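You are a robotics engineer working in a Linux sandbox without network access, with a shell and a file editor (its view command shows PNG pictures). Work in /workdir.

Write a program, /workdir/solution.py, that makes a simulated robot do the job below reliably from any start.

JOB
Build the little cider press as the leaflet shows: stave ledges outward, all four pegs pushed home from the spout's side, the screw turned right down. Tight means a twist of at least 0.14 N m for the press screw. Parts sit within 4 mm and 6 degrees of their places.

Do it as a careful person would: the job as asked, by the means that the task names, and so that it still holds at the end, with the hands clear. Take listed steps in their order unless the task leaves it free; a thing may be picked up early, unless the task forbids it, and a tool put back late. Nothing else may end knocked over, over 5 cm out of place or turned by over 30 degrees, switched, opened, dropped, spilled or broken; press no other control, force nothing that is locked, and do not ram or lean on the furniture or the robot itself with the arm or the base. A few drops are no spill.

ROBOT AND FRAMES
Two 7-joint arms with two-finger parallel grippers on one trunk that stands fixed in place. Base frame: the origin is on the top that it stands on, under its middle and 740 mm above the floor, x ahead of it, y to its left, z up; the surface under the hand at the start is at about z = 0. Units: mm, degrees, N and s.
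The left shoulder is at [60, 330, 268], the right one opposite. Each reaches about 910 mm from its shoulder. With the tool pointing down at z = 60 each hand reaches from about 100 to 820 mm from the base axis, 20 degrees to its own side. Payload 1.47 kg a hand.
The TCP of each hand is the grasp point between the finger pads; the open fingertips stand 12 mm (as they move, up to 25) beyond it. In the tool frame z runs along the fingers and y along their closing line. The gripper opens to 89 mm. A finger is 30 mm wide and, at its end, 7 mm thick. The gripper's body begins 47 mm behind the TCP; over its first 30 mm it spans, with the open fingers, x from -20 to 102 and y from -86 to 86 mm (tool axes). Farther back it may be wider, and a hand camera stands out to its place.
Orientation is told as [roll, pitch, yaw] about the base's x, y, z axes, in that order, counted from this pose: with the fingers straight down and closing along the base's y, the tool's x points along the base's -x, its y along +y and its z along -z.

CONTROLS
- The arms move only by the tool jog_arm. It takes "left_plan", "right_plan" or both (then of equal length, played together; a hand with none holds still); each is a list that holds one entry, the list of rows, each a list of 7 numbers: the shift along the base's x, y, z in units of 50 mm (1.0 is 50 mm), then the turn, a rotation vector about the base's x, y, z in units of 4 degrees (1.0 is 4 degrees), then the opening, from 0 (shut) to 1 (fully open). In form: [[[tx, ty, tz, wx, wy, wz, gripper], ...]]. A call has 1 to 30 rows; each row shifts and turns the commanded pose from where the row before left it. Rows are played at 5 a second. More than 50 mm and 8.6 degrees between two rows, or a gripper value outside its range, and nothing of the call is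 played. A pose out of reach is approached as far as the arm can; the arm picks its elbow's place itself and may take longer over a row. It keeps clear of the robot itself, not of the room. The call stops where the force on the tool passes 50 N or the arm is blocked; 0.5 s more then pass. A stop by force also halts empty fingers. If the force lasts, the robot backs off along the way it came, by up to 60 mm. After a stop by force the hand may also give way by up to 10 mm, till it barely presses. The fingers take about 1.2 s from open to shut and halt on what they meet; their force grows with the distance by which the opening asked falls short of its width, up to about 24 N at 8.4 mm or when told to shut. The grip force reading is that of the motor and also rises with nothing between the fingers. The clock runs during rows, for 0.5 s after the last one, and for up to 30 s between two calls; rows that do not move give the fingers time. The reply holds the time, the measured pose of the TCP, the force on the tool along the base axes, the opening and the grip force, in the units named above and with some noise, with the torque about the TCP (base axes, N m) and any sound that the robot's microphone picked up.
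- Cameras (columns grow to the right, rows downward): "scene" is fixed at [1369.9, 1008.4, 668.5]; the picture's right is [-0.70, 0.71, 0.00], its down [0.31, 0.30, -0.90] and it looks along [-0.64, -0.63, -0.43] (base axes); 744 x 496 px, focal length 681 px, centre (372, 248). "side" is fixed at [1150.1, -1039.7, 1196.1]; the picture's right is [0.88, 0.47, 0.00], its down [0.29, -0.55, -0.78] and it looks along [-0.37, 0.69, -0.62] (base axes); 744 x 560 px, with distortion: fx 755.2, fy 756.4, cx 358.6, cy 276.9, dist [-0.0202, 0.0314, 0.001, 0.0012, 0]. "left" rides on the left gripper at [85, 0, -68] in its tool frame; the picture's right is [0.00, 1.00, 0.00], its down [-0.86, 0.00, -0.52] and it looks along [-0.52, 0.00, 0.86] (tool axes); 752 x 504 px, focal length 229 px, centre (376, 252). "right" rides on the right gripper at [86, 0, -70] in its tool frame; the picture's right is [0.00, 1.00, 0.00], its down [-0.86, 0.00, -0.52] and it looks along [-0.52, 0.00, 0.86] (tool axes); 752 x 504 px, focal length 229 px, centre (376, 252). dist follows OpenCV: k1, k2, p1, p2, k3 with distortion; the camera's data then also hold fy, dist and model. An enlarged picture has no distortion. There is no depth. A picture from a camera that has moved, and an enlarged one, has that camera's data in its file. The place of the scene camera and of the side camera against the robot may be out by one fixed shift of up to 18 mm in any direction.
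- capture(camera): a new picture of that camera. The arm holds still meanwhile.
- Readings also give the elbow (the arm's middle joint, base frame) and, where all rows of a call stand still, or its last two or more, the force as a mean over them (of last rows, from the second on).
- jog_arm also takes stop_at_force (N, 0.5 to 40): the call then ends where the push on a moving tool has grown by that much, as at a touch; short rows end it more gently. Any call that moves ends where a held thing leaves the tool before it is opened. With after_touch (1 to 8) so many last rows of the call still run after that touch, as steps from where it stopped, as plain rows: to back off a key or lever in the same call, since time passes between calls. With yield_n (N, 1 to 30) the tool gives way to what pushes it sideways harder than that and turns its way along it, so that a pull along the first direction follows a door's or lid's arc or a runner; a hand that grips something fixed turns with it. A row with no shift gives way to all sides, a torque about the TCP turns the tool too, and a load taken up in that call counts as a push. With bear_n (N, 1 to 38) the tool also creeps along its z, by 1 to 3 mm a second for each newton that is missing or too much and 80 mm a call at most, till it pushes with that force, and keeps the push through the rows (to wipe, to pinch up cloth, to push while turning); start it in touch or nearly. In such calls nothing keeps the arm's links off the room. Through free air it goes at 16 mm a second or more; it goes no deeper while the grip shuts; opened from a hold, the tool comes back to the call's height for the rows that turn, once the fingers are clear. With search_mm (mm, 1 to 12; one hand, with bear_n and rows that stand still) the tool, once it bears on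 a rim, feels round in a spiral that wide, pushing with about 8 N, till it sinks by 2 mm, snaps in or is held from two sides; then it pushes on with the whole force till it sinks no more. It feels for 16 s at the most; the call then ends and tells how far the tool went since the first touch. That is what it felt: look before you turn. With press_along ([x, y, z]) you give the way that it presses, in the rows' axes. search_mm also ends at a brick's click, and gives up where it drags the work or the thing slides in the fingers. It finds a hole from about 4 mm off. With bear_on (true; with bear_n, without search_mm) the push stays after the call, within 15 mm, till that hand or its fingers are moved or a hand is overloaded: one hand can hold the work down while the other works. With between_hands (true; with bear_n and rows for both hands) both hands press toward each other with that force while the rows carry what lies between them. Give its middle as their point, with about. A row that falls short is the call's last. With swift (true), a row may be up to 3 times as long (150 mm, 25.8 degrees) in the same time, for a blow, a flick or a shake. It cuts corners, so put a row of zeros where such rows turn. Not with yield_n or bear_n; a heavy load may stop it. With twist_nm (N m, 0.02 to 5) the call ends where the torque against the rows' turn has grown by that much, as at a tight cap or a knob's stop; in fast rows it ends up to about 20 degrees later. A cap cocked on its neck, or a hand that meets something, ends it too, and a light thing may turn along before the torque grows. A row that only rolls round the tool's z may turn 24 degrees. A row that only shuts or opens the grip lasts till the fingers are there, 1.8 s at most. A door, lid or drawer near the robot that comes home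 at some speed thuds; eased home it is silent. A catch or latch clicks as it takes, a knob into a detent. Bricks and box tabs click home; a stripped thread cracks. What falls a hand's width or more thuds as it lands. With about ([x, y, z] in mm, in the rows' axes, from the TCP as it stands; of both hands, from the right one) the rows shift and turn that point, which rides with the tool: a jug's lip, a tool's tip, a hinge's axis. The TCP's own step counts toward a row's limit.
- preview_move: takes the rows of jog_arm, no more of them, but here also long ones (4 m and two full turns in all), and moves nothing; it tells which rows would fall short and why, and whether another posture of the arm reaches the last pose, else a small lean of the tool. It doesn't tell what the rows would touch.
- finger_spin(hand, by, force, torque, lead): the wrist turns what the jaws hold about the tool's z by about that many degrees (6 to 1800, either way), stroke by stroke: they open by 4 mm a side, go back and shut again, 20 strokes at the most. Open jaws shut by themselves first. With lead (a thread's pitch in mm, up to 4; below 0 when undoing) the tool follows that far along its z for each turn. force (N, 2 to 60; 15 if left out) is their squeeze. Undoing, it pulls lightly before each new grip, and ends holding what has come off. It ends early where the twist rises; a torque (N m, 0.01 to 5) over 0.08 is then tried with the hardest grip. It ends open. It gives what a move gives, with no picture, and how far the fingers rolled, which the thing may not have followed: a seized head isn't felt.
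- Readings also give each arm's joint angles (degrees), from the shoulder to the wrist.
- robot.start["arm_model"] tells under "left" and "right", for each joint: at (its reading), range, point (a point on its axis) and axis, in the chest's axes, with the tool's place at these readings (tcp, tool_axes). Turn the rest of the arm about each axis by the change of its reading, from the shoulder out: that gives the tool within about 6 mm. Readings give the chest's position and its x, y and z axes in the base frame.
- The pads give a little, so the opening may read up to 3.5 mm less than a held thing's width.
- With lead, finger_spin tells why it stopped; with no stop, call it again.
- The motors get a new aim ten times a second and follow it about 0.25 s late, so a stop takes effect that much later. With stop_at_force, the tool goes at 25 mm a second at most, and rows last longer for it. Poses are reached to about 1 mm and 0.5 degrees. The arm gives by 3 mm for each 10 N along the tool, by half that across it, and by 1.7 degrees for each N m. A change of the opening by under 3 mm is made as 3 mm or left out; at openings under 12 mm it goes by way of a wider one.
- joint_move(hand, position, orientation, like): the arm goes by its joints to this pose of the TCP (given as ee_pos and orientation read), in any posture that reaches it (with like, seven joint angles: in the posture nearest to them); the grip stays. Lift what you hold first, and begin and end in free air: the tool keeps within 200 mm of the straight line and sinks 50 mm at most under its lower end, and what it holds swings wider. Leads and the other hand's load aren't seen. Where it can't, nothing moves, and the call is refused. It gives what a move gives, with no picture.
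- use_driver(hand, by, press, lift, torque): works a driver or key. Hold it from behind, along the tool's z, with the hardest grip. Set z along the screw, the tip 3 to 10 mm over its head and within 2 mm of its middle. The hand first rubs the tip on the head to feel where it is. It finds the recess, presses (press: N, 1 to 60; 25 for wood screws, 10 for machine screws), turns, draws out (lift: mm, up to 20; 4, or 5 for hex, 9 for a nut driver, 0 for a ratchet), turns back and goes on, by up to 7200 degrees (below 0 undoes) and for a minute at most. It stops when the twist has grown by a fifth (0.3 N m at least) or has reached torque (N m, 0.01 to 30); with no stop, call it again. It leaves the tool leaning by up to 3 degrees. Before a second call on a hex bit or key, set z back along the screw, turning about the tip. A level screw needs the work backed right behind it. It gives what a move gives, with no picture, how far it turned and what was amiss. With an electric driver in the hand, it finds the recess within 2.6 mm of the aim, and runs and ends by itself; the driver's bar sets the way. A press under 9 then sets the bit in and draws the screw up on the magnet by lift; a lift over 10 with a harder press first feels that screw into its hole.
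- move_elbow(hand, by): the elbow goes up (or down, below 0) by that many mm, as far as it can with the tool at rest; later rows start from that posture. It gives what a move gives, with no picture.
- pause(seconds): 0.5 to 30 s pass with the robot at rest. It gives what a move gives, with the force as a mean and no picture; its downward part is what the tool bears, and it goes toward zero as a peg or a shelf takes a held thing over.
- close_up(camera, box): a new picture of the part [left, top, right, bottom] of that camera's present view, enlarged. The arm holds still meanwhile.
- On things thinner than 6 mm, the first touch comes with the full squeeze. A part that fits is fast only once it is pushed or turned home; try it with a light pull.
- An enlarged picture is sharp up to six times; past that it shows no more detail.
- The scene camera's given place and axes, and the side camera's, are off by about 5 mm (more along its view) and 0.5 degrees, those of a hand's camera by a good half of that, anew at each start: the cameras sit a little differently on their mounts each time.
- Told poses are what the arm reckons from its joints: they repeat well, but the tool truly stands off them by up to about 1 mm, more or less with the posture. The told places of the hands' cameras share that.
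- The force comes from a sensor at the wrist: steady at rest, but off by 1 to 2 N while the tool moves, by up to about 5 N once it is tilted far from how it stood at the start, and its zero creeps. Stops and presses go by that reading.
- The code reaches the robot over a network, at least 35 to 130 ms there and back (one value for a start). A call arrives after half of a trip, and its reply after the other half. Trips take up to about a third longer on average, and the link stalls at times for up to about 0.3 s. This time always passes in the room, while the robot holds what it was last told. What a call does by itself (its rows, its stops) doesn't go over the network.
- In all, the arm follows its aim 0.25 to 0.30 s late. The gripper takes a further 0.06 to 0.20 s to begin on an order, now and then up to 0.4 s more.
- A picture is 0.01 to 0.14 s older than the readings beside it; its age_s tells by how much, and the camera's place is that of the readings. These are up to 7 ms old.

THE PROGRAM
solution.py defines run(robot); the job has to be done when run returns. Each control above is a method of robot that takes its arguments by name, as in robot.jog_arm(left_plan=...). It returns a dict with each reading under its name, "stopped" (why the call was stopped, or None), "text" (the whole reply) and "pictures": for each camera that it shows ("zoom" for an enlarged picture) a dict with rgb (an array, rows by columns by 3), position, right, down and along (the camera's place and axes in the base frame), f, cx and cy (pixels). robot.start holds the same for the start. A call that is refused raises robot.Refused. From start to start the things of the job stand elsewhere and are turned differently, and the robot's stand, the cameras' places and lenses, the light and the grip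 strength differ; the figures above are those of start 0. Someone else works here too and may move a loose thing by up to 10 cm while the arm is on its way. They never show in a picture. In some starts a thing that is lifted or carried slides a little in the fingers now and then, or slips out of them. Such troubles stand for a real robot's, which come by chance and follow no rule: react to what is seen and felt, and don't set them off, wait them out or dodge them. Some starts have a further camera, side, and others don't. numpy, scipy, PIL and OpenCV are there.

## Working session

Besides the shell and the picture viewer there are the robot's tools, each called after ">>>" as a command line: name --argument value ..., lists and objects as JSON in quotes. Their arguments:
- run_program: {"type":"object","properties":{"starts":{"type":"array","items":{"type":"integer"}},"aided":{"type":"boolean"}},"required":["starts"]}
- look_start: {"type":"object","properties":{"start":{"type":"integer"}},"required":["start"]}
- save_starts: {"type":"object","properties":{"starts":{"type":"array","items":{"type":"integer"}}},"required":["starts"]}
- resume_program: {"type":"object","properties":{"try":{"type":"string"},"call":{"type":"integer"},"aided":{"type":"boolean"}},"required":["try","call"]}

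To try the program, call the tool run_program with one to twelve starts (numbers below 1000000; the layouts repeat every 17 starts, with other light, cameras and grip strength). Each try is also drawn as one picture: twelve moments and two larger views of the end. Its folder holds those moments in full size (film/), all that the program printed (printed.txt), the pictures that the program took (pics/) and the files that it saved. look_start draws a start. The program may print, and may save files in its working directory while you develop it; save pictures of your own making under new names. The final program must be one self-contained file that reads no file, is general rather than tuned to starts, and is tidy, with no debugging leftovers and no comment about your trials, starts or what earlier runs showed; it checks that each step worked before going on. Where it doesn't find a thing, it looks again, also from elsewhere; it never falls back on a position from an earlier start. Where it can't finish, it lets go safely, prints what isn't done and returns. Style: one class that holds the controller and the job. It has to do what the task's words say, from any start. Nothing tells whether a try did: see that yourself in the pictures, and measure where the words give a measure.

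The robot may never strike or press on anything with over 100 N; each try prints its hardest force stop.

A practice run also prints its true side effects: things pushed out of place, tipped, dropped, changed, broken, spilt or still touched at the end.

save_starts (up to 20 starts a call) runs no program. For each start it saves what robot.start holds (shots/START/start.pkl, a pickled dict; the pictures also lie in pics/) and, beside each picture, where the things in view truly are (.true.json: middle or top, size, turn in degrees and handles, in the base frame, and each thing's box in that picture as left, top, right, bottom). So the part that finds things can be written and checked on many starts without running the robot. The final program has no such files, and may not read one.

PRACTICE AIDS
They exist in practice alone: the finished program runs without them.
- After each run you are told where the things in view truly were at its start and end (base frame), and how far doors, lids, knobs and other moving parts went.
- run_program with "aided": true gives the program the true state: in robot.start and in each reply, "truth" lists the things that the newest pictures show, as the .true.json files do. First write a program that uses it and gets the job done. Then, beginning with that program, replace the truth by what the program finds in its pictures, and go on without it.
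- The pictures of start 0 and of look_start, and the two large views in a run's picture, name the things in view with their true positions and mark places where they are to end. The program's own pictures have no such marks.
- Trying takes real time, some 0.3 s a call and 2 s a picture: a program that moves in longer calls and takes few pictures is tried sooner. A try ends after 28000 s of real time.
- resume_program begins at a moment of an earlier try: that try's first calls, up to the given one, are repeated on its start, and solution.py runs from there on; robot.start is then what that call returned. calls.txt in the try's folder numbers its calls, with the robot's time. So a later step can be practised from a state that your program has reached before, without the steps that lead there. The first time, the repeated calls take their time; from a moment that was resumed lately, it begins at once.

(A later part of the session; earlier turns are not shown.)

```bash
cd /workdir && cat src/e_job.py | sed -n 1,372p
```

```text
# ----------------------------------------------------------------------------- the job

def square(part):
    """Spins a peg or a tipped plate, which looks the same either way, so that its x points down."""
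    if part.name in ("peg", "plate") and part.pose[2, 2] < 0.99:
        part.pose = part.pose @ turn(heading(-part.pose[2, :2]) * Z)


def upright_on_table(pose):
    return shift(pose[:3, 3] * [1, 1, 0]) @ turn(heading(pose[:3, 0]) * Z)


def make_seat(name, pose, entry, clear, host="bed", way=-Z, short=0, beyond=4, leeway=6, feel=(0 * X,)):
    """Where a part belongs, in the frame of its host, and how it gets there.

    The part travels along way. It is clear of everything at the distance clear and enters at
    the distance entry; it is let go short of its place by short, or by up to leeway more. feel
    lists sideways offsets, in the part's axes, to try where it does not enter.
    """
    return SimpleNamespace(name=name, pose=pose, entry=entry, clear=clear, host=host, way=way, short=short,
                           beyond=beyond, leeway=leeway, feel=feel)


def twins_in(seat):
    """The turns by which a part may sit differently in the seat; places on the table allow none."""
    return KINDS[seat.name].twins if seat.host else [np.eye(4)]


def peg_seats(host, height):
    return [make_seat("peg", shift([x, -24, height]) @ turn(-90 * X) @ turn(90 * Z), 54, 70, host, Y, 18, 0, 12,
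                      [0 * X, *(1.5 * level(a) for a in (0, 180, 90, 270))]) for x in (-118, 118)]


def round_about(radii):
    return [0 * X, *(r * level(a) for r in radii for a in (0, 180, 90, 270, 45, 225, 135, 315))]


STEPS = {
    "staves": [make_seat("stave", turn(36 * k * Z) @ shift([52, 0, 54]), 14, 106,
                         feel=[y * Y for y in (0, 0.6, -0.6, 1.2, -1.2, 1.8, -1.8)]) for k in range(10)],
    "hoop": [make_seat("hoop", shift(134 * Z), 16, 140, feel=round_about([2]))],
    "pressing plate": [make_seat("plate", shift(68 * Z), 82, 105, feel=round_about([2]))],
    "uprights": [make_seat("upright", shift([x, 0, 22]), 28, 70, feel=round_about([1.1, 2.4]))
                 for x in (-118, 118)],
    "lower pegs": peg_seats("bed", 35),
    "crossbeam": [make_seat("beam", shift(196 * Z), 28, 50, feel=round_about([2]))],
    "upper pegs": peg_seats("beam", 15),
    "screw": [make_seat("screw", shift(80 * Z), 64, 85, "beam", short=15.5, feel=round_about([2]))],
}
COUNTS = {"plate": 1, "beam": 1, "upright": 2, "stave": 10, "hoop": 1, "screw": 1, "peg": 4}
FINISHED = ("hoop", "peg", "screw")
WEIGHTS = {"plate": 1.8, "beam": 4, "upright": 1.8, "stave": 0.4, "hoop": 2, "screw": 2.6, "peg": 0.3}
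PARKS = {"left": pointing_down([330, 520, 380], 200), "right": pointing_down([360, -430, 360], 150)}
LOOKOUTS = [("left", [480, 220, 450]), ("left", [560, 480, 450]), ("left", [320, 500, 450]),
            ("right", [460, -130, 450]), ("right", [660, -130, 430]), ("right", [290, -50, 550])]
SEARCH_SPOTS = [(520, 220), (620, 480), (380, 500), (520, -130), (700, 130), (330, 230), (700, -120), (450, -330),
                (540, 720), (280, 740), (330, -60)]
# The lookouts do not cover the space beyond this wall of points, so the arms keep out of it.
FENCE = np.mgrid[60:820:12, 805:806, 12:250:12].reshape(3, -1).T
HOST_SLACK = np.array([2, 2, 0.7, 0.03, 0.03, 1.5])
SCENE_SLACK = np.array([2, 2, 0.3, 0.01, 0.01, 0.01])
SPARE_GAP = 8
DROOP = 0.55  # degrees for each mm that a held part's middle is off the pads
TIGHT_TWIST = 0.28
PATIENCE = 14


class PressBuilder:
    """Drives the two arms and builds the press."""

    def __init__(self, robot):
        self.robot, self.reading = robot, robot.start
        self.arms = {hand: make_arm(robot.start, hand) for hand in PARKS}
        for arm, other in itertools.permutations(self.arms.values()):
            arm.body = body_around(arm, other, PARKS[other.hand])
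        self.scene = make_view(robot.start["pictures"]["scene"], "scene")
        self.parts, self.doubts, self.unsearched = [], [], []
        self.surveyed, self.setbacks, self.most_home = False, 0, 0
        self.clutter, self.felt, self.table = np.zeros((3, 0, 3))
        self.rng = np.random.default_rng(0)

    # ---------------------------------------------------------------------- moving

    def tool(self, arm):
        return pose_of(self.reading, arm.hand)

    def held(self, arm):
        return [part for part in self.parts if part.hand == arm.hand]

    def play(self, arm, rows, end, **options):
        """Plays rows that lead to the pose end; tells whether the tool got there unhindered."""
        for first in range(0, len(rows), 30):
            self.reading = self.robot.jog_arm(**{arm.hand + "_plan": [rows[first:first + 30]]}, **options)
            if self.reading["stopped"]:
                break
        return self.arrived(arm, end)

    def arrived(self, arm, end):
        tool = self.tool(arm)
        there = (not self.reading["stopped"] and np.linalg.norm(tool[:3, 3] - end[:3, 3]) < 5
                 and np.linalg.norm(turn_between(tool, end)) < 3)
        arm.aim, arm.parked = end if there else tool, False
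        if arm.gap == 0 and self.held(arm) and self.reading[arm.hand + "_finger_gap"] < 3:
            raise RuntimeError(f"the {self.held(arm)[0].name} slipped out of the {arm.hand} hand")
        return there

    def jog(self, arm, *legs, **options):
        """Goes straight through legs, each (pose, mm a row), and settles there."""
        rows, at = [], arm.aim
        for pose, step in legs:
            rows, at = rows + rows_through(at, [pose], arm.gap, step), pose
        return self.play(arm, rows + rows_through(at, [at, at], arm.gap, 1), at, **options)

    def move(self, arm, pose, step=45, **options):
        if not self.jog(arm, (pose, step), **options):
            raise RuntimeError(f"the {arm.hand} arm was held up on its way")

    def set_gap(self, arm, gap):
        arm.gap = min(gap, FULL_GAP)
        self.play(arm, rows_through(arm.aim, [arm.aim] * 3, arm.gap, 1), arm.aim)

    def obstacles(self, *skipped):
        """The known parts and the fence as points, and those with all else that was seen as a tree."""
        points = np.concatenate([FENCE] + [
            carry(part.pose, part.shape.cloud[::2]) for part in self.parts
            if not part.hand and not any(part is other for other in skipped)])
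        return points, cKDTree(np.r_[points, self.clutter], balanced_tree=False)

    def room(self, arm, tool, tree):
        """The distance to everything else from the gripper and what it holds, even if that should droop."""
        gap = self.reading[arm.hand + "_finger_gap"]
        room = min(gripper_clearance(tool, gap, tree.data, 2), lowest_point(tool, gap))
        for part in self.held(arm):
            lever = np.cross(tool[2, :3], middle(part) - PADS)[1]
            points = np.concatenate([carry(tool @ turn(droop * Y, PADS) @ part.pose, part.shape.cloud[::12])
                                     for droop in (0, DROOP * lever)])
            room = min(room, points[:, 2].min(), tree.query(points, distance_upper_bound=40)[0].min(),
                       arm.body.query(points)[0].min() - BODY_RADIUS)
        return room

    def within_reach(self, arm, pose, height):
        """The pose lifted to at least that height, and drawn in if the arm needs it."""
        inwards = -level(heading(pose[:3, 3] - arm.points[0]))
        for back in range(0, 121, 20):
            lifted = shift(max(height - pose[2, 3], 0) * Z + back * inwards) @ pose
            if postures(arm, [lifted]):
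                return lifted
        return pose

    def routes(self, arm, poses):
        """Yields ever higher ways to the first pose, in a posture that also reaches the others.

        A way is (the least room on it, the pose to rise to, the pose over or under its end, the joint
        angles between). A load is kept low over the table where that can be done.
        """
        tree, now = self.obstacles()[1], np.array(self.reading[arm.hand + "_joint angles"])
        lows = [(z, shift(min(z - poses[0][2, 3], 0) * Z) @ poses[0]) for z in (70, 95, 120) if self.held(arm)]
        for height, goal in lows + [(z, poses[0]) for z in (0, *range(120, 481, 30))]:
            up, over = (self.within_reach(arm, pose, height) for pose in (arm.aim, goal))
            first, last = solve_joints(arm, up, now), postures(arm, [over, *poses])
            if last is None:
                continue
            angles = np.linspace(now if first is None else first, last[0], 25)
            room = min(min(self.room(arm, joints_at(arm, a)[0], tree), link_clearance(arm, a, tree) + 10)
                       for a in angles)
            for end, top in ((arm.aim, up), (poses[0], over)):
                rooms = [self.room(arm, between(end, top, share), tree) for share in np.linspace(0, 1, 8)]
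                if min(rooms) < min(rooms[0] - 2, 8):
                    room = min(room, *rooms)
            yield room, up, over, angles

    def swing(self, arm, poses, insist=False):
        """Goes over the obstacles to the first of the poses; tells whether there was a way.

        With insist, a way that is refused as a joint move is followed row by row.
        """
        routes = []
        for route in self.routes(arm, poses):
            routes.append(route)
            if route[0] > 18:
                break
        room, up, over, angles = max(routes, key=lambda route: route[0], default=(0, None, None, None))
        if room < 4:
            return False
        if np.linalg.norm(up - arm.aim) > 1:
            self.move(arm, up)
        try:
            self.reading = self.robot.joint_move(
                hand=arm.hand, position=over[:3, 3].tolist(), like=angles[-1].tolist(),
                orientation=Rotation.from_matrix((over @ DOWN)[:3, :3]).as_euler("xyz", degrees=True).tolist())
        except self.robot.Refused:
            if not insist:
                return False
            self.jog(arm, *((joints_at(arm, a)[0], 30) for a in angles[2:-2:2]), (over, 30))
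        return self.arrived(arm, over) and self.jog(arm, (poses[0], 20))

    def travel(self, arm, *poses):
        """Parks the other arm and goes to the first of the poses, if need be by way of a high pose."""
        for other in self.arms.values():
            if other is not arm and not other.parked and poses[0] is not PARKS[arm.hand]:
                self.travel(other, PARKS[other.hand])
                other.parked = True
        if self.swing(arm, poses):
            return
        outwards = heading(poses[0][:3, 3] + arm.aim[:3, 3] - 2 * arm.points[0])
        high = pointing_down(arm.points[0] + 400 * level(outwards) + 210 * Z, outwards + 180)
        if not (self.swing(arm, [high], insist=True) and self.swing(arm, poses)):
            arm.shunned.append(poses[-1])
            raise RuntimeError(f"there is no free way for the {arm.hand} arm")

    # --------------------------------------------------------------------- looking

    def zoom(self, camera, frame, mount):
        """An enlarged picture of that part of a camera's view."""
        reply = self.robot.close_up(camera=camera, box=[int(v) for v in frame])
        return make_view(reply["pictures"]["zoom"], camera, mount=mount)

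    def picture(self, arm, frame):
        view = self.zoom(arm.hand, frame, arm.mount)
        view.tools = {arm.hand: view.told @ inverse(arm.camera)}
        return view

    def look(self, arm, points, border=10):
        """The hand camera's picture of the points."""
        camera = SimpleNamespace(pose=self.tool(arm) @ arm.camera @ arm.mount, lens=arm.lens)
        return self.picture(arm, framing(camera, arm.size, points, border))

    def look_from_afar(self, points, border):
        """The scene camera's picture of the points."""
        frame = framing(self.scene, np.array(self.scene.image.shape[1::-1]), points, border)
        view = self.zoom("scene", frame, inverse(self.scene.told) @ self.scene.pose)
        view.tools = {hand: self.tool(arm) for hand, arm in self.arms.items()}
        return view

    def views_from_afar(self, points, guides, others):
        """The scene camera's picture of the points, lined up on the guides; none if they do not show."""
        if not guides:
            return []
        view = self.look_from_afar(np.r_[points, [middle(guide) for guide in guides]], 30)
        fit([view], [(guides, np.zeros(6))], (3, 2, 1.5, 1, 0.7, 0.5), others, [([view], SCENE_SLACK)])
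        return [view] if min(support(guide, [view], others) for guide in guides) > 0.3 else []

    def blockers(self, arm):
        """All that can hide something from the arm's camera: the parts and its own gripper."""
        gripper = gripper_part(arm.hand, self.reading[arm.hand + "_finger_gap"])
        return [gripper] + [part for part in self.parts if part.hand in (None, arm.hand)]

    def scan(self, arm, position):
        """Five pictures from above, taken in a cross, and the points that they show."""
        centre = pointing_down([0, 0, 0], 180, 12)
        centre = shift(position - carry(centre, arm.camera[:3, 3])) @ centre
        poses = [shift(30 * way) @ centre for way in (0 * X, X, Y, -X, -Y)]
        self.travel(arm, *poses)
        views = []
        for pose in poses:
            if views:
                self.move(arm, pose)
            views.append(self.picture(arm, (176, 16, 576, 284)))
        return make_scan(views)

    def take_in(self, scans):
        """Notes the bare table and the things other than parts that the scans show."""
        for scan in scans:
            self.clutter, self.table = (points[~in_frame(scan.view, *project(scan.view, points), 60)]
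                                        for points in (self.clutter, self.table))
        self.clutter = np.r_[self.clutter, self.felt]
        for scan in scans:
            other = scan.sure & unexplained(scan, [part for part in self.parts if not part.hand], 6)
            points = scan.points[other & scan.edge & (scan.points[..., 2] > 6) & (scan.points[..., 2] < 272)]
            crowded = cKDTree(points).query_ball_point(points, 6, return_length=True) > 6
            self.clutter = np.r_[self.clutter, points[crowded]]
            self.table = np.r_[self.table, scan.points[other & (abs(scan.points[..., 2]) < 3)][::5]]

    def calibrate(self, arm, scanned, bed):
        """Looks at the bed and the fingers with the hand turned, and finds how the camera sits on its mount."""
        towards_arm = level(heading(arm.points[0] - bed.pose[:3, 3]))
        distance = np.linalg.norm((arm.points[0] - bed.pose[:3, 3])[:2])
        spot, near, own = bed.pose[:3, 3] + max(distance - 570, 0) * towards_arm + 270 * Z, [], []
        self.set_gap(arm, 20)
        for yaw in heading(towards_arm) + np.array([-110, -55, 0, 55, 110]):
            self.travel(arm, pointing_down(spot, yaw))
            fingers = fingers_part(arm.hand, self.reading[arm.hand + "_finger_gap"])
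            near.append(self.look(arm, carry(bed.pose, bed.shape.points), 20))
            own.append(self.look(arm, carry(self.tool(arm), fingers.shape.points), 15))
        mount_on_fingers(arm, fingers, own)
        if scanned:
            bed.pose = upright_on_table(scanned[0].told @ arm.mount @ inverse(scanned[0].pose) @ bed.pose)
        if mount_on_bed(arm, bed, scanned + near) < 0.6:
            arm.mount = np.eye(4)
            raise RuntimeError(f"the {arm.hand} camera could not be calibrated")
        centre_on_fingers(arm, fingers, own)
        remount(scanned, arm.mount)

    def calibrate_scene(self, bed):
        """Finds where the scene camera truly stands, from its picture of the bed."""
        view, trials = self.look_from_afar(carry(bed.pose, bed.shape.points), 40), []
        for across, down in itertools.product(range(-35, 36, 7), repeat=2):
            view.pose = view.told @ shift([across, down, 0])
            fit([view], [([bed], np.zeros(6))], (4, 3, 2, 1.5, 1, 0.7, 0.5, 0.4),
                cameras=[([view], [10, 10, 12, 0.4, 0.4, 0.5])])
            trials.append((evidence(bed, [view]), view.pose))
        self.scene.pose = max(trials, key=lambda trial: trial[0])[1]

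    def survey(self):
        """Finds the bed, calibrates both hand cameras on it and finds the loose parts."""
        for arm in self.arms.values():
            self.move(arm, shift(max(350 - arm.aim[2, 3], 0) * Z) @ arm.aim)
        for hand, position in LOOKOUTS:
            arm = self.arms[hand]
            first = self.scan(arm, position)
            lift = shift(level_scan(first) * Z)
            for view in first.views:
                view.pose = lift @ view.pose
            self.parts = find([first], "bed", 1, [], self.rng)
            if self.parts:
                break
        else:
            raise RuntimeError("the press bed was not found")
        bed = self.parts[0]
        bed.pose = upright_on_table(bed.pose)
        self.take_in([first])
        arm.mount = inverse(first.view.told) @ first.view.pose
        self.calibrate(arm, first.views, bed)
        scans, calibrated = [make_scan(first.views)], [hand]
        for hand, spot in LOOKOUTS:
            if hand not in calibrated:
                self.calibrate(self.arms[hand], [], bed)
                calibrated.append(hand)
            if spot is not position:
                scans.append(self.scan(self.arms[hand], spot))
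        self.calibrate_scene(bed)
        for name, count in COUNTS.items():
            self.parts += find(scans, name, count, self.parts, self.rng)
        self.take_in(scans)
        self.surveyed = True
        for name in self.missing_parts():
            self.search(name)

    # -------------------------------------------------------------------- planning

    def host_of(self, seat):
        return next((part for part in self.parts if part.name == seat.host), None)

    def seated(self, seat, back=0.0, twin=np.eye(4)):
        """The pose of a part that is that far short of its seat."""
        frame = self.host_of(seat).pose if seat.host else np.eye(4)
        return frame @ shift(-back * seat.way) @ seat.pose @ twin

    def shortfall(self, part, seat):
        """How far short of the seat the part is; infinite where it is not in line with it."""
        home = self.seated(seat)
        way, offset = home[:3, 3] - self.seated(seat, 1)[:3, 3], carry(home, part.shape.middle) - middle(part)
        if part.name in ("peg", "plate", "screw"):
            askew = angle_between(part.pose[:3, 2], home[:3, 2])
        else:
            askew = min(np.linalg.norm(turn_between(part.pose, home @ twin)) for twin in KINDS[part.name].twins)
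        return offset @ way if askew < 5.5 and np.linalg.norm(np.cross(offset, way)) < 3.5 else np.inf

    def enrol(self, part, seat):
        """Notes whether the part is in the seat; some are home only once they have been finished."""
        short = self.shortfall(part, seat)
        inside = -3.5 < short < (seat.entry - 20 if seat.short else 3.5)
        part.seat, part.home = seat if inside else None, inside and (part.home or part.name not in FINISHED)
        if inside:
            spin = heading((inverse(self.seated(seat)) @ part.pose)[:3, 0]) if part.name == "screw" else 0
            part.pose = self.seated(seat, short if seat.short else 0, turn(spin * Z))
        return inside

    def effort(self, arm, poses, gaps, points, tree):
        """What it costs to bring the gripper to the poses in turn; infinite where it cannot."""
```

```bash
cd /workdir && cat src/e_job.py | sed -n 518,860p
```

```text
    # -------------------------------------------------------------------- handling

    def lose(self, part):
        """Forgets a part that is not where it was, and notes where to begin looking for it."""
        place = self.arms[part.hand].aim[:3, 3] if part.hand else middle(part)
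        spots = sorted((np.array([*spot, 0.0]) for spot in SEARCH_SPOTS), key=lambda s: np.linalg.norm(s - place))
        self.unsearched = [place, *(self.unsearched or spots)]
        self.parts = [other for other in self.parts if other is not part]

    def note_miss(self, part, grip):
        """Remembers a grip that failed; after several, the part is sought anew."""
        part.misses.append(grip.pose)
        if len(part.misses) > 3:
            self.lose(part)

    def note_touch(self, arm):
        """Remembers as an obstacle what the open fingertips came down on."""
        ends = np.mgrid[-15:16:1.5, arm.gap / 2:arm.gap / 2 + 7:1.4, :1].reshape(3, -1).T + fingertip(arm.gap) * Z
        points = carry(self.tool(arm), np.r_[ends, ends * [1, -1, 1]])
        points[:, 2] = points[:, 2].min() + 1
        self.clutter, self.felt = np.r_[self.clutter, points], np.r_[self.felt, points]

    def inspect(self, arm, part, grip):
        """Measures a loose part from two places, and ends facing it with the fingers open."""
        tree, views = self.obstacles()[1], []
        front = part.pose @ grip.pose @ shift(-50 * Z)
        for offset in ([-60, 45, -25], [-60, -45, -25], [-75, 0, -25], [0, 60, 0], [0, -60, 0], [0, 0, -30]):
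            aside = front @ shift(offset)
            room = min(self.room(arm, aside, tree), self.room(arm, between(aside, front, 0.5), tree) + 8)
            if room > 15 and postures(arm, [aside, aside, front, part.pose @ grip.pose]):
                break
        arm.gap = min(grip.width + SPARE_GAP, FULL_GAP)
        self.travel(arm, aside, front, part.pose @ grip.pose)
        views.append(self.look(arm, cloud(part)))
        self.move(arm, front, 20)
        views.append(self.look(arm, cloud(part)))
        if measure(part, views, self.blockers(arm), self.rng) < 0.53:
            self.doubts.append(middle(part))
            self.lose(part)
            raise RuntimeError(f"the {part.name} is not where it was")

    def work_free(self, part):
        """Pushes a part that cannot be gripped out into the open, or else forgets it to seek it anew."""
        self.felt, part.misses = self.felt[:0], []
        if choice := self.plan_shove(part):
            self.inspect(choice.arm, part, SimpleNamespace(pose=inverse(part.pose) @ choice.poses[1], width=0))
            choice = self.plan_shove(part)
        if not choice:
            self.doubts.append(middle(part))
            return self.lose(part)
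        arm, (above, behind, _, end) = choice.arm, choice.poses
        self.travel(arm, *choice.poses)
        self.set_gap(arm, 0)
        if self.jog(arm, (behind, 5), stop_at_force=4):
            self.jog(arm, (end, 5), stop_at_force=3)
        part.pose = shift(max((arm.aim - behind)[:3, 3] @ choice.way - 6, 0) * choice.way) @ part.pose
        self.jog(arm, (shift(-4 * choice.way) @ arm.aim, 5), (shift(50 * Z - 4 * choice.way) @ arm.aim, 20))
        self.set_gap(arm, 30)
        self.survey_again(middle(part))

    def take(self, part, planner):
        """Looks at the part, plans again where that shows it otherwise, and lifts it."""
        for _ in range(3):
            square(part)
            choice, expected = planner(), part.pose
            if not choice:
                self.work_free(part)
                raise RuntimeError(f"the {part.name} cannot be gripped where it was")
            self.inspect(choice.arm, part, choice.grip)
            square(part)
            if close(expected @ choice.grip.pose, part.pose @ choice.grip.pose, 6, 8):
                break
        else:
            raise RuntimeError(f"the {part.name} could not be measured")
        arm, tool = choice.arm, part.pose @ choice.grip.pose
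        self.move(arm, tool @ shift(-45 * Z))
        idle = self.reading[arm.hand + "_ft_force"][2]
        self.jog(arm, (tool, 5), stop_at_force=5)
        error = carry(inverse(self.tool(arm)), tool[:3, 3])
        landed = not self.reading["stopped"] or error[2] < choice.grip.spare + 0.5
        if landed:
            self.set_gap(arm, 0)
        else:
            self.note_touch(arm)
        if not -4 < self.reading[arm.hand + "_finger_gap"] - choice.grip.width < 1.5 or not landed:
            self.withdraw(arm, choice.grip.width + SPARE_GAP)
            self.note_miss(part, choice.grip)
            raise RuntimeError(f"the fingers did not close on the {part.name}")
        part.source = make_seat(part.name, part.pose, 0, 45, None)
        part.pose = part.gripped = shift(error * [1, 0, 1]) @ inverse(choice.grip.pose)
        part.hand, self.felt = arm.hand, self.felt[:0]
        if not self.lift(arm, part, idle):
            self.jog(arm, (tool, 3), stop_at_force=4)
            self.let_go(arm, part)
            self.note_miss(part, choice.grip)
            raise RuntimeError(f"the {part.name} is caught")
        return choice

    def lift(self, arm, part, idle):
        """Lifts the gripped part in stages; tells whether it adds no more than its weight to the idle force."""
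        start, weight = arm.aim, WEIGHTS[part.name]
        return all(self.jog(arm, (shift(height * Z) @ start, step), stop_at_force=weight + 6)
                   and idle - self.reading[arm.hand + "_ft_force"][2] < weight + 2.5
                   for height, step in ((8, 2), (45, 5)))

    def withdraw(self, arm, gap):
        self.set_gap(arm, gap)
        self.jog(arm, (arm.aim @ shift(-10 * Z), 5), (arm.aim @ shift(-50 * Z), 20))

    def let_go(self, arm, part):
        part.pose, part.hand = self.tool(arm) @ part.pose, None
        self.withdraw(arm, self.reading[arm.hand + "_finger_gap"] + 9)

    def measure_guides(self, arm, guides, views):
        """Measures the parts that the held part goes into; the rest of the press follows them."""
        if not guides:
            return
        trials = [changed(guide) for guide in guides]
        others = [other for other in self.blockers(arm) if not any(other is guide for guide in guides)]
        fit(views, [(trials, HOST_SLACK)], (3, 2, 1.5, 1, 0.7, 0.5, 0.4, 0.3), others)
        if min(support(trial, views, others + trials) for trial in trials) < 0.4:
            self.survey_again(self.parts[0].pose[:3, 3])
            raise RuntimeError(f"the {guides[0].name} is not where it was")
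        self.move_press(trials[0].pose @ inverse(guides[0].pose))

    def measure_held(self, arm, part, guides, in_doubt):
        """Looks at the held part, with the hand camera and from afar, and measures how it sits in the fingers."""
        others = [other for other in self.blockers(arm) if other is not part]
        points = carry(self.tool(arm) @ part.pose, part.shape.cloud)
        views = [self.look(arm, points, 25), *self.views_from_afar(points, guides, [part, *others])]
        measure_slide(part, views, others, [part.source.pose @ inverse(part.gripped), self.tool(arm)])
        if in_doubt and len(views) > 1:
            measure_tilt(part, views, others)

    def press(self):
        """The bed and the parts that are built onto it."""
        return [part for part in self.parts if part.seat or part.name == "bed"]

    def move_press(self, motion):
        for part in self.press():
            part.pose = motion @ part.pose

    def guides_of(self, seat):
        """The parts that lead a part into that seat."""
        return [part for part in self.parts if part.name == ("upright" if seat.name == "beam" else seat.host)]

    def peek(self, arm, guides, tool, last):
        """A shift from the pose, often none, that lets the hand camera see enough of the guides."""
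        tree, others, choices = self.obstacles()[1], self.blockers(arm), []
        across = self.parts[0].pose[:3, 1]
        across = heading(across * np.sign(across @ (arm.points[0] - tool[:3, 3])))
        ways = [110 * level(across + a) + z * Z for z in (10, 70) for a in (0, 180, 45, -45, 135, -135, 90, -90)]
        needed = min(self.room(arm, tool, tree) - 2, 10)
        for way in [0 * Z, *ways]:
            pose = shift(way) @ tool
            angles = postures(arm, [pose, tool, last])
            if (angles and link_clearance(arm, angles[0], tree) > 30 * way.any()
                    and min(self.room(arm, shift(k / 5 * way) @ tool, tree) for k in range(6)) > needed):
                view = SimpleNamespace(pose=pose @ arm.camera, lens=arm.lens, image=np.zeros(arm.size[::-1]),
                                       tools={arm.hand: pose})
                choices.append((min([200] + [len(edges_in(view, guide, others)[0]) for guide in guides]), way))
                if choices[-1][0] == 200:
                    break
        return shift(max(choices, key=lambda choice: choice[0], default=(0, 0 * Z))[1])

    def insert(self, arm, part, seat, twin):
        """Brings the held part into its seat, looking at both before each try."""
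        guides, place = self.guides_of(seat), lambda back: self.seated(seat, back, twin)
        holding = lambda back: place(back) @ inverse(part.pose)
        way, peek = place(0)[:3, 3] - place(1)[:3, 3], self.peek(arm, guides, holding(seat.clear), holding(seat.short))
        lead = carry(place(0), part.shape.cloud) @ way
        tip = part.shape.cloud[lead > lead.max() - 2].mean(0)
        self.travel(arm, peek @ holding(seat.clear), holding(seat.clear), holding(seat.short))
        for offset in seat.feel:
            views = [self.look(arm, carry(guide.pose, guide.shape.points)) for guide in guides]
            self.measure_guides(arm, guides, views)
            self.measure_held(arm, part, guides, in_doubt=offset is not seat.feel[0])
            if not close(arm.aim, holding(seat.clear), 3, 3):
                self.move(arm, holding(seat.clear), 10)
            near = self.jog(arm, (holding(seat.entry + 6), 5), stop_at_force=4)
            if near:
                views.append(self.look(arm, carry(self.tool(arm) @ part.pose, part.shape.cloud), 25))
                self.measure_guides(arm, guides, views)
                if self.enter(arm, part, seat, twin @ shift(offset), tip):
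                    return
            if not self.jog(arm, (shift(-10 * way) @ arm.aim, 3), (shift(-8 * way) @ holding(seat.clear), 8),
                            stop_at_force=9):
                return
            if not near and offset is not seat.feel[0]:
                break
            self.move(arm, peek @ holding(seat.clear), 20)
        arm.shunned.append(holding(seat.short))
        self.survey_again(place(0)[:3, 3])
        raise RuntimeError(f"the {part.name} did not go into its place")

    def enter(self, arm, part, seat, twin, tip):
        """Lines the held part up just before its seat and pushes it in gently; tells whether it went in."""
        place = lambda back: self.seated(seat, back, twin)
        way, poised = place(0)[:3, 3] - place(1)[:3, 3], place(seat.entry + 3.5)
        steered = lambda: shift(carry(poised, tip) - carry(self.tool(arm) @ part.pose, tip)) @ arm.aim
        self.jog(arm, (steered(), 2), stop_at_force=4)
        aim = between(arm.aim, steered(), 0.7)
        legs = [(seat.entry + 2, 2), (seat.entry - 4, 1), (seat.short + 3, 4), (seat.short - seat.beyond, 1)]
        self.jog(arm, *((shift((seat.entry + 3.5 - back) * way) @ aim, step)
                        for back, step in legs[2 * (seat.entry == 0):]), stop_at_force=4)
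        return (carry(place(seat.short), tip) - carry(self.tool(arm) @ part.pose, tip)) @ way < seat.leeway

    def push_home(self, peg):
        """Pushes a peg fully in with the edge of the shut fingers."""
        points, tree = self.obstacles(peg)
        home, choices = self.seated(peg.seat), []
        way, end = home[:3, 2], carry(home, -20 * Z)
        for arm, tilt, roll in itertools.product(self.arms.values(), (25, 35, 45, 15), (0, 90, -90, 180)):
            tool = pointing_down(0 * Z, heading(way), -tilt) @ turn(roll * Z)
            edge = np.round(unit(way @ tool[:3, :2])) * [15, 7.2]
            tool = shift(end - carry(tool, [*edge, fingertip(0) - 1.5])) @ tool
            poses = [shift(z * Z - back * way) @ tool for back, z in ((42, 40), (42, 0), (0, 0))]
            cost = self.effort(arm, poses, [45, 0, 0], points, tree) + 0.05 * tilt + 3 * arm.parked + (roll != 0)
            choices.append((cost, arm, poses))
        cost, arm, (above, before, last) = min(choices, key=lambda choice: choice[0])
        if not np.isfinite(cost):
            raise RuntimeError("the peg's head cannot be reached")
        self.travel(arm, above, before, last)
        self.set_gap(arm, 0)
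        self.move(arm, before, 5, stop_at_force=4)
        self.jog(arm, (shift(-5 * way) @ last, 3), (shift(4 * way) @ last, 1), stop_at_force=4)
        peg.pose = shift(max((last[:3, 3] - self.tool(arm)[:3, 3]) @ way - 2, 0) * -way) @ home
        self.jog(arm, (shift(-10 * way) @ arm.aim, 10), (above, 30))
        self.set_gap(arm, 45)
        return arm

    def grip_screw(self, arm, screw):
        """Takes the flats of the hub from above, with the wrist wound back; returns the idle torque."""
        hub = lambda spin, lift=0: screw.pose @ pointing_down((fingertip(24) - 20 + lift) * Z, spin)
        spin = max((-15, 165), key=lambda spin: roll_left(arm, hub(spin)))
        arm.gap = 40
        self.travel(arm, hub(spin, 40), hub(spin))
        if not self.sits(arm, screw, screw.seat):
            raise RuntimeError("the screw is not in the nut")
        self.move(arm, hub(spin, 35))
        self.move(arm, hub(spin), 5, stop_at_force=5)
        idle = self.reading[arm.hand + "_ft_torque"][2]
        self.set_gap(arm, 0)
        if not 19 < self.reading[arm.hand + "_finger_gap"] < 25.5:
            self.withdraw(arm, 40)
            raise RuntimeError("the fingers did not close on the screw")
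        return idle

    def turn_down(self, screw):
        """Turns the screw down by half turns until it bears, then by small steps until it is tight."""
        arm = min(self.arms.values(), key=lambda arm: np.linalg.norm(arm.points[0] - middle(screw)) + 100 * arm.parked)
        bears = False
        for _ in range(24):
            idle, start, twist = self.grip_screw(arm, screw), self.tool(arm), 0
            for _ in range(20 * bears):
                self.jog(arm, (arm.aim @ turn(2 * Z), 1))
                twist = self.reading[arm.hand + "_ft_torque"][2] - idle
                if twist > TIGHT_TWIST:
                    break
            if not bears:
                row = rows_through(start, [start @ turn(min(roll_left(arm, start), 180) / 30 * Z)], 0, 1)
                self.play(arm, 30 * row, start, bear_n=3, twist_nm=0.12)
            bears = bool(self.reading["stopped"]) or twist > 0.12
            screw.pose = self.tool(arm) @ inverse(start) @ screw.pose
            self.withdraw(arm, 40)
            if twist > TIGHT_TWIST:
                return arm
        raise RuntimeError("the screw does not get tight")

    def sits(self, arm, part, seat):
        """Looks at a part that was let go, and tells whether it is in that seat."""
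        others = self.blockers(arm)
        views = [self.look(arm, cloud(part), 20)]
        if part.name != "screw":
            views += self.views_from_afar(cloud(part), self.guides_of(seat), others)
        slack = np.array([1, 1, 3, 1.5, 1.5, 0 if part.name in ("peg", "plate") else 2])
        poses = [part.pose @ turn(lag * Z) for lag in ((0, -8, 8, 16) if part.name == "screw" else (0,))]
        poses += [shift(carry(self.seated(seat, back), part.shape.middle) - middle(part)) @ part.pose
                  for back in np.linspace(seat.short, seat.entry, 10 if seat.host else 1)]
        best_of(part, poses, slack, views, others, (2.5, 2, 1.5, 1, 0.7, 0.5, 0.4))
        if support(part, views[:1], others) < 0.3:
            self.lose(part)
            return False
        return not seat.host or self.enrol(part, seat)

    def put(self, choice, part):
        """Brings the held part to the chosen seat, lets go and checks that it sits there."""
        self.insert(choice.arm, part, choice.seat, choice.twin)
        self.let_go(choice.arm, part)
        if not self.sits(choice.arm, part, choice.seat):
            raise RuntimeError(f"the {part.name} does not sit in its place")

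    def finish(self, part):
        """Drives a peg or the screw home and checks that it is; with the hoop, checks the whole basket."""
        if part.name == "hoop":
            self.survey_again(self.parts[0].pose[:3, 3])
            part.home = bool(part.seat) and not self.free_seats("stave")
            part.seat = part.seat if part.home else None
        else:
            arm = self.push_home(part) if part.name == "peg" else self.turn_down(part)
            part.home = self.sits(arm, part, part.seat) and self.shortfall(part, part.seat) < 3
        if not part.home:
            raise RuntimeError(f"the {part.name} is not home")

    def set_aside(self, part, seats):
        """Puts the part on the bare table; one that finds no room there goes back to where it came from."""
        self.setbacks += 1
        planner = lambda: self.plan_aside(part, seats)
        choice = planner() if part.hand else self.take(part, planner)
        part.misses = [] if choice else [*part.misses, inverse(part.gripped)]
        self.put(choice or SimpleNamespace(arm=self.arms[part.hand], seat=part.source, twin=np.eye(4)), part)

    # -------------------------------------------------------------------- building

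    def empty(self, seats):
        return [seat for seat in seats if not any(part.seat is seat for part in self.parts)]

    def next_seats(self):
        """The empty seats of the first unfinished step."""
        return next(filter(None, map(self.empty, STEPS.values())), [])

    def free_seats(self, name):
        """The empty seats of the first unfinished step for that kind of part."""
        for seats in STEPS.values():
            free = self.empty(seats)
            if free and seats[0].name == name:
                return free if self.host_of(free[0]).seat or free[0].host == "bed" else []
        return []

    def add_part(self, seats):
        """Adds one part to the press, or does what has to come before that."""
        name, bed = seats[0].name, self.parts[0]
        loose = [part for part in self.parts if part is not bed and not part.seat]
        start = self.arms["left"].points[0] if name == "stave" else bed.pose[:3, 3]
        doubted = lambda part: sum(np.linalg.norm(middle(part) - place) < 25 for place in self.doubts)
        part = max((part for part in loose if part.name == name), key=lambda part: (
            covers(part, bed), -len(part.misses) - doubted(part), part.source is not None,
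            np.linalg.norm(middle(part) - start)))
        for below in (bed, part):
            for other in loose:
                if other is not part and covers(other, below):
                    return self.set_aside(other, self.free_seats(other.name))
        first = heading(self.arms["right"].points[0] - bed.pose[:3, 3]) - 90
```

```bash
cd /workdir && cat src/e_job.py | sed -n 860,1010p; awk '{printf "%s:%s:%s ", $1,int($2),substr($4,1,2)} END{print ""}' runs/045_start232/calls.txt | cut -d' ' -f300-600 | fold -w 4000
```

```text
        first = heading(self.arms["right"].points[0] - bed.pose[:3, 3]) - 90
        seats = sorted(seats, key=lambda seat: (heading(self.seated(seat)[:3, 3] - bed.pose[:3, 3]) - first) % 360)
        square(part)
        planner = lambda: next(self.plans(part, seats), None)
        if (choice := planner()) and grip_cost(choice.grip, part.misses) < LAST_RESORT:
            self.put(self.take(part, planner), part)
        else:
            self.set_aside(part, seats)

    def missing_parts(self):
        return {name: lack for name, count in COUNTS.items()
                if (lack := count - sum(part.name == name for part in self.parts))}

    def survey_again(self, spot):
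        """Scans the table around a spot, brings the known parts up to date and finds lost ones."""
        arm = min(self.arms.values(), key=lambda arm: np.linalg.norm(spot - arm.points[0]) + 120 * arm.parked
                  - 1000 * bool(self.held(arm)))
        way = (spot - arm.points[0]) * [1, 1, 0]
        position = arm.points[0] * [1, 1, 0] + unit(way) * np.clip(np.linalg.norm(way) - 70, 330, 580)
        scan = self.scan(arm, position + max(400, self.obstacles()[0][:, 2].max() + 190) * Z)
        scan.new = np.isinf(cKDTree(self.clutter).query(scan.points, distance_upper_bound=8)[0])
        scan.ceiling = max(cloud(part)[:, 2].max() + 10 for part in self.press())
        self.check_press(scan, self.blockers(arm))
        hooped = any(part.name == "hoop" and part.home for part in self.parts)
        for part in [part for part in self.parts[1:] if not part.hand and not (hooped and part.name == "stave")]:
            self.check_in(scan, part, self.blockers(arm))
        for name in self.missing_parts():
            self.find_seated(scan, name, self.blockers(arm))
        for name, count in self.missing_parts().items():
            known = [part for part in self.parts if not part.hand]
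            self.parts += find([scan], name, count, known, self.rng, self.doubts)
        self.take_in([scan])

    def check_press(self, scan, others):
        """Measures anew where the press stands, if the scan takes it in."""
        bed = self.parts[0]
        if unhidden(scan.view, cloud(bed), []).mean() < 0.9:
            return
        fit(scan.views, [(self.press(), 2 * HOST_SLACK)], (4, 3, 2, 1.5, 1, 0.7, 0.5), others)
        found = find([scan], "bed", 1, [], self.rng) if support(bed, scan.views, others) < 0.4 else []
        self.move_press(upright_on_table((found or [bed])[0].pose) @ inverse(bed.pose))

    def check_in(self, scan, part, others):
        """Measures a known part anew if the scan should show it, and forgets it if it is gone."""
        others, trial = [other for other in others if other is not part], changed(part)
        in_basket = part.seat and part.name == "stave"
        facing = visible_edges(part.shape, carry(inverse(part.pose), scan.view.pose[:3, 3]))
        if len(edges_in(scan.view, part, others)[0]) < (0.35 if in_basket else 0.6) * len(facing):
            return
        seen = part.seat and best_of(trial, [part.pose], slack_of(part, 0.2), scan.views, others, (1.5, 1, 0.7))
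        if in_basket:
            if seen + 0.2 * likeness(scan, tone_mask(scan, "light"), part.shape, trial.pose[None], 400)[0] < 0.53:
                self.lose(part)
        elif not part.seat or seen < 0.35:
            if best_of(part, [part.pose], slack_of(part, 0.7), scan.views, others, (3, 2, 1.5, 1, 0.7, 0.5)) < 0.3:
                self.lose(part)
            elif part.seat:
                self.enrol(part, part.seat)

    def find_seated(self, scan, name, others):
        """Takes note of lost parts that the scan shows in, or just before, seats thought to be empty."""
        for seat in self.free_seats(name):
            part = make_part(name, self.seated(seat))
            poses = [self.seated(seat, back, turn(spin * Z)) for back in {0, seat.short, seat.entry}
                     for spin in (range(0, 180, 12) if name == "screw" else [0])]
            seen = best_of(part, poses, slack_of(part, 0.5), scan.views, others, (3, 2, 1.5, 1, 0.7, 0.5))
            solid = likeness(scan, scan.sure | True, part.shape, part.pose[None], 400)[0] > 0.7
            if seen > 0.5 and solid and name in self.missing_parts():
                self.enrol(part, seat)
                self.parts.append(part)

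    def search(self, name):
        """Looks for a lost part, first where it was last known and then all over the table."""
        self.unsearched = self.unsearched or [np.array([*spot, 0.0]) for spot in SEARCH_SPOTS]
        while name in self.missing_parts():
            if not self.unsearched:
                self.setbacks += PATIENCE // 3
                raise RuntimeError(f"a {name} was not found")
            self.survey_again(self.unsearched.pop(0))

    def attempt(self, action, *arguments):
        """Does the action; after a setback, reports it and sorts out what the hands still hold."""
        try:
            action(*arguments)
        except (RuntimeError, self.robot.Refused) as problem:
            print(f"Setback: {problem}.")
            self.setbacks += 1
            for arm in self.arms.values():
                arm.shunned = arm.shunned if self.setbacks % 6 else []
                if self.held(arm) and self.reading[arm.hand + "_finger_gap"] < 3:
                    self.lose(self.held(arm)[0])
                    self.set_gap(arm, 30)

    def undone(self):
        """The steps of the leaflet that are not finished."""
        return [step for step, seats in STEPS.items()
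                if not all(any(part.seat is seat and part.home for part in self.parts) for seat in seats)]

    def work(self):
        """Does the next thing that is to be done."""
        held = next((part for part in self.parts if part.hand), None)
        entered = next((part for part in self.parts if part.seat and not part.home), None)
        seats = self.next_seats()
        lost = [name for name in self.missing_parts() if self.unsearched or any(seat.name == name for seat in seats)]
        if held:
            choice = next(self.plans(held, [seat for seat in seats if seat.name == held.name]), None)
            if choice:
                self.put(choice, held)
            else:
                self.set_aside(held, self.free_seats(held.name))
        elif entered:
            self.finish(entered)
        elif lost:
            self.search(lost[0])
        else:
            self.add_part(seats)

    def lower_held(self, arm, part):
        """Lowers the held part until it touches something, and lets go."""
        self.jog(arm, (shift(-arm.aim[2, 3] * Z) @ arm.aim, 10), stop_at_force=4)
        self.let_go(arm, part)

    def clear_hands(self):
        """Puts down what is still held and takes both arms away from the press."""
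        for arm in self.arms.values():
            for part in self.held(arm):
                self.attempt(self.set_aside, part, [])
            for part in self.held(arm):
                self.attempt(self.lower_held, arm, part)
        for arm in self.arms.values():
            if not arm.parked:
                self.attempt(self.travel, arm, PARKS[arm.hand])

    def build(self):
        """Works until the press is built, or until setbacks follow each other without progress."""
        while self.undone() and self.setbacks < PATIENCE:
            self.attempt(self.work if self.surveyed else self.survey)
            home = sum(part.home for part in self.parts)
            if home > self.most_home:
                self.most_home, self.setbacks = home, 0
                self.unsearched = self.unsearched if self.missing_parts() else []
        self.clear_hands()
        print(f"Not done: {', '.join(self.undone())}." if self.undone() else "The press is built.")


def run(robot):
    PressBuilder(robot).build()
300:512:jo 301:515:jo 302:515:cl 303:516:jo 304:519:jo 305:520:jo 306:522:jo 307:523:cl 308:524:jo 309:525:jo 310:526:cl 311:527:jo 312:527:cl 313:530:jo 314:532:jo 315:534:jo 316:536:jo 317:539:jo 318:542:jo 319:544:jo 320:545:jo 321:550:jo 322:551:jo 323:551:cl 324:551:cl 325:551:cl 326:555:jo 327:560:jo 328:560:cl 329:561:jo 330:565:jo 331:567:jo 332:569:jo 333:569:cl 334:569:cl 335:573:jo 336:576:jo 337:578:jo 338:578:cl 339:580:jo 340:580:cl 341:581:jo 342:584:jo 343:586:jo 344:588:jo 345:590:jo 346:594:jo 347:596:jo 348:598:jo 349:598:cl 350:599:cl 351:599:cl 352:604:jo 353:604:cl 354:605:jo 355:609:jo 356:611:jo 357:613:jo 358:613:cl 359:613:cl 360:618:jo 361:619:jo 362:619:cl 363:621:jo 364:621:cl 365:623:jo 366:626:jo 367:627:jo 368:629:jo 369:632:jo 370:635:jo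 371:637:jo 372:638:jo 373:638:cl 374:639:cl 375:639:cl 376:644:jo 377:644:cl 378:645:jo 379:649:jo 380:650:jo 381:652:jo 382:652:cl 383:652:cl 384:656:jo 385:660:jo 386:661:jo 387:661:cl 388:663:jo 389:663:cl 390:665:jo 391:668:jo 392:669:jo 393:671:jo 394:674:jo 395:677:jo 396:679:jo 397:681:jo 398:681:cl 399:681:cl 400:681:cl 401:686:jo 402:686:cl 403:687:jo 404:691:jo 405:693:jo 406:695:jo 407:695:cl 408:695:cl 409:701:jo 410:702:jo 411:702:cl 412:703:jo 413:703:cl 414:704:jo 415:704:cl 416:706:jo 417:706:cl 418:707:jo 419:707:cl 420:730:jo 421:731:jo 422:731:cl 423:732:jo 424:733:cl 425:734:jo 426:734:cl 427:735:jo 428:735:cl 429:736:jo 430:736:cl 431:764:jo 432:765:jo 433:765:cl 434:766:jo 435:766:cl 436:767:jo 437:767:cl 438:769:jo 439:769:cl 440:770:jo 441:770:cl 442:796:jo 443:798:jo 444:798:cl 445:800:jo 446:800:cl 447:801:jo 448:801:cl 449:802:jo 450:802:cl 451:804:jo 452:804:cl 453:831:jo 454:832:jo 455:834:jo 456:835:jo 457:835:cl 458:836:jo 459:836:cl 460:837:jo 461:838:cl 462:839:jo 463:839:cl 464:840:jo 465:840:cl 466:867:jo 467:868:jo 468:870:jo 469:871:jo 470:871:cl 471:872:jo 472:872:cl 473:874:jo 474:874:cl 475:875:jo 476:875:cl 477:876:jo 478:876:cl 479:902:jo 480:903:jo 481:903:cl 482:904:jo 483:905:cl 484:906:jo 485:906:cl 486:907:jo 487:907:cl 488:908:jo 489:908:cl 490:930:jo 491:931:jo 492:932:cl 493:933:jo 494:933:cl 495:934:jo 496:934:cl 497:935:jo 498:935:cl 499:937:jo 500:937:cl 501:967:jo 502:968:jo 503:968:cl 504:969:jo 505:969:cl 506:971:jo 507:971:cl 508:972:jo 509:972:cl 510:973:jo 511:973:cl 512:1001:jo 513:1003:jo 514:1004:jo 515:1005:jo 516:1005:cl 517:1006:jo 518:1007:cl 519:1008:jo 520:1008:cl 521:1009:jo 522:1009:cl 523:1010:jo 524:1010:cl 525:1036:jo 526:1037:jo 527:1038:jo 528:1039:jo 529:1039:cl 530:1041:jo 531:1041:cl 532:1042:jo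 533:1042:cl 534:1043:jo 535:1043:cl 536:1044:jo 537:1045:cl 538:1061:jo 539:1063:jo 540:1063:cl 541:1064:jo 542:1064:cl 543:1065:jo 544:1065:cl 545:1067:jo 546:1067:cl 547:1068:jo 548:1068:cl 549:1082:jo 550:1084:jo 551:1084:cl 552:1085:jo 553:1085:cl 554:1086:jo 555:1086:cl 556:1087:jo 557:1087:cl 558:1089:jo 559:1089:cl 560:1113:jo 561:1115:jo 562:1115:cl 563:1116:jo 564:1116:cl 565:1117:jo 566:1117:cl 567:1119:jo 568:1119:cl 569:1120:jo 570:1120:cl 571:1142:jo 572:1144:jo 573:1144:cl 574:1145:jo 575:1146:cl 576:1147:jo 577:1147:cl 578:1148:jo 579:1148:cl 580:1149:jo 581:1149:cl 582:1168:jo 583:1170:jo 584:1170:cl 585:1171:jo 586:1171:cl 587:1172:jo 588:1172:cl 589:1173:jo 590:1173:cl 591:1175:jo 592:1175:cl 593:1191:jo 594:1192:jo 595:1192:cl 596:1193:jo 597:1193:cl 598:1194:jo 599:1194:cl 600:1196:jo
```

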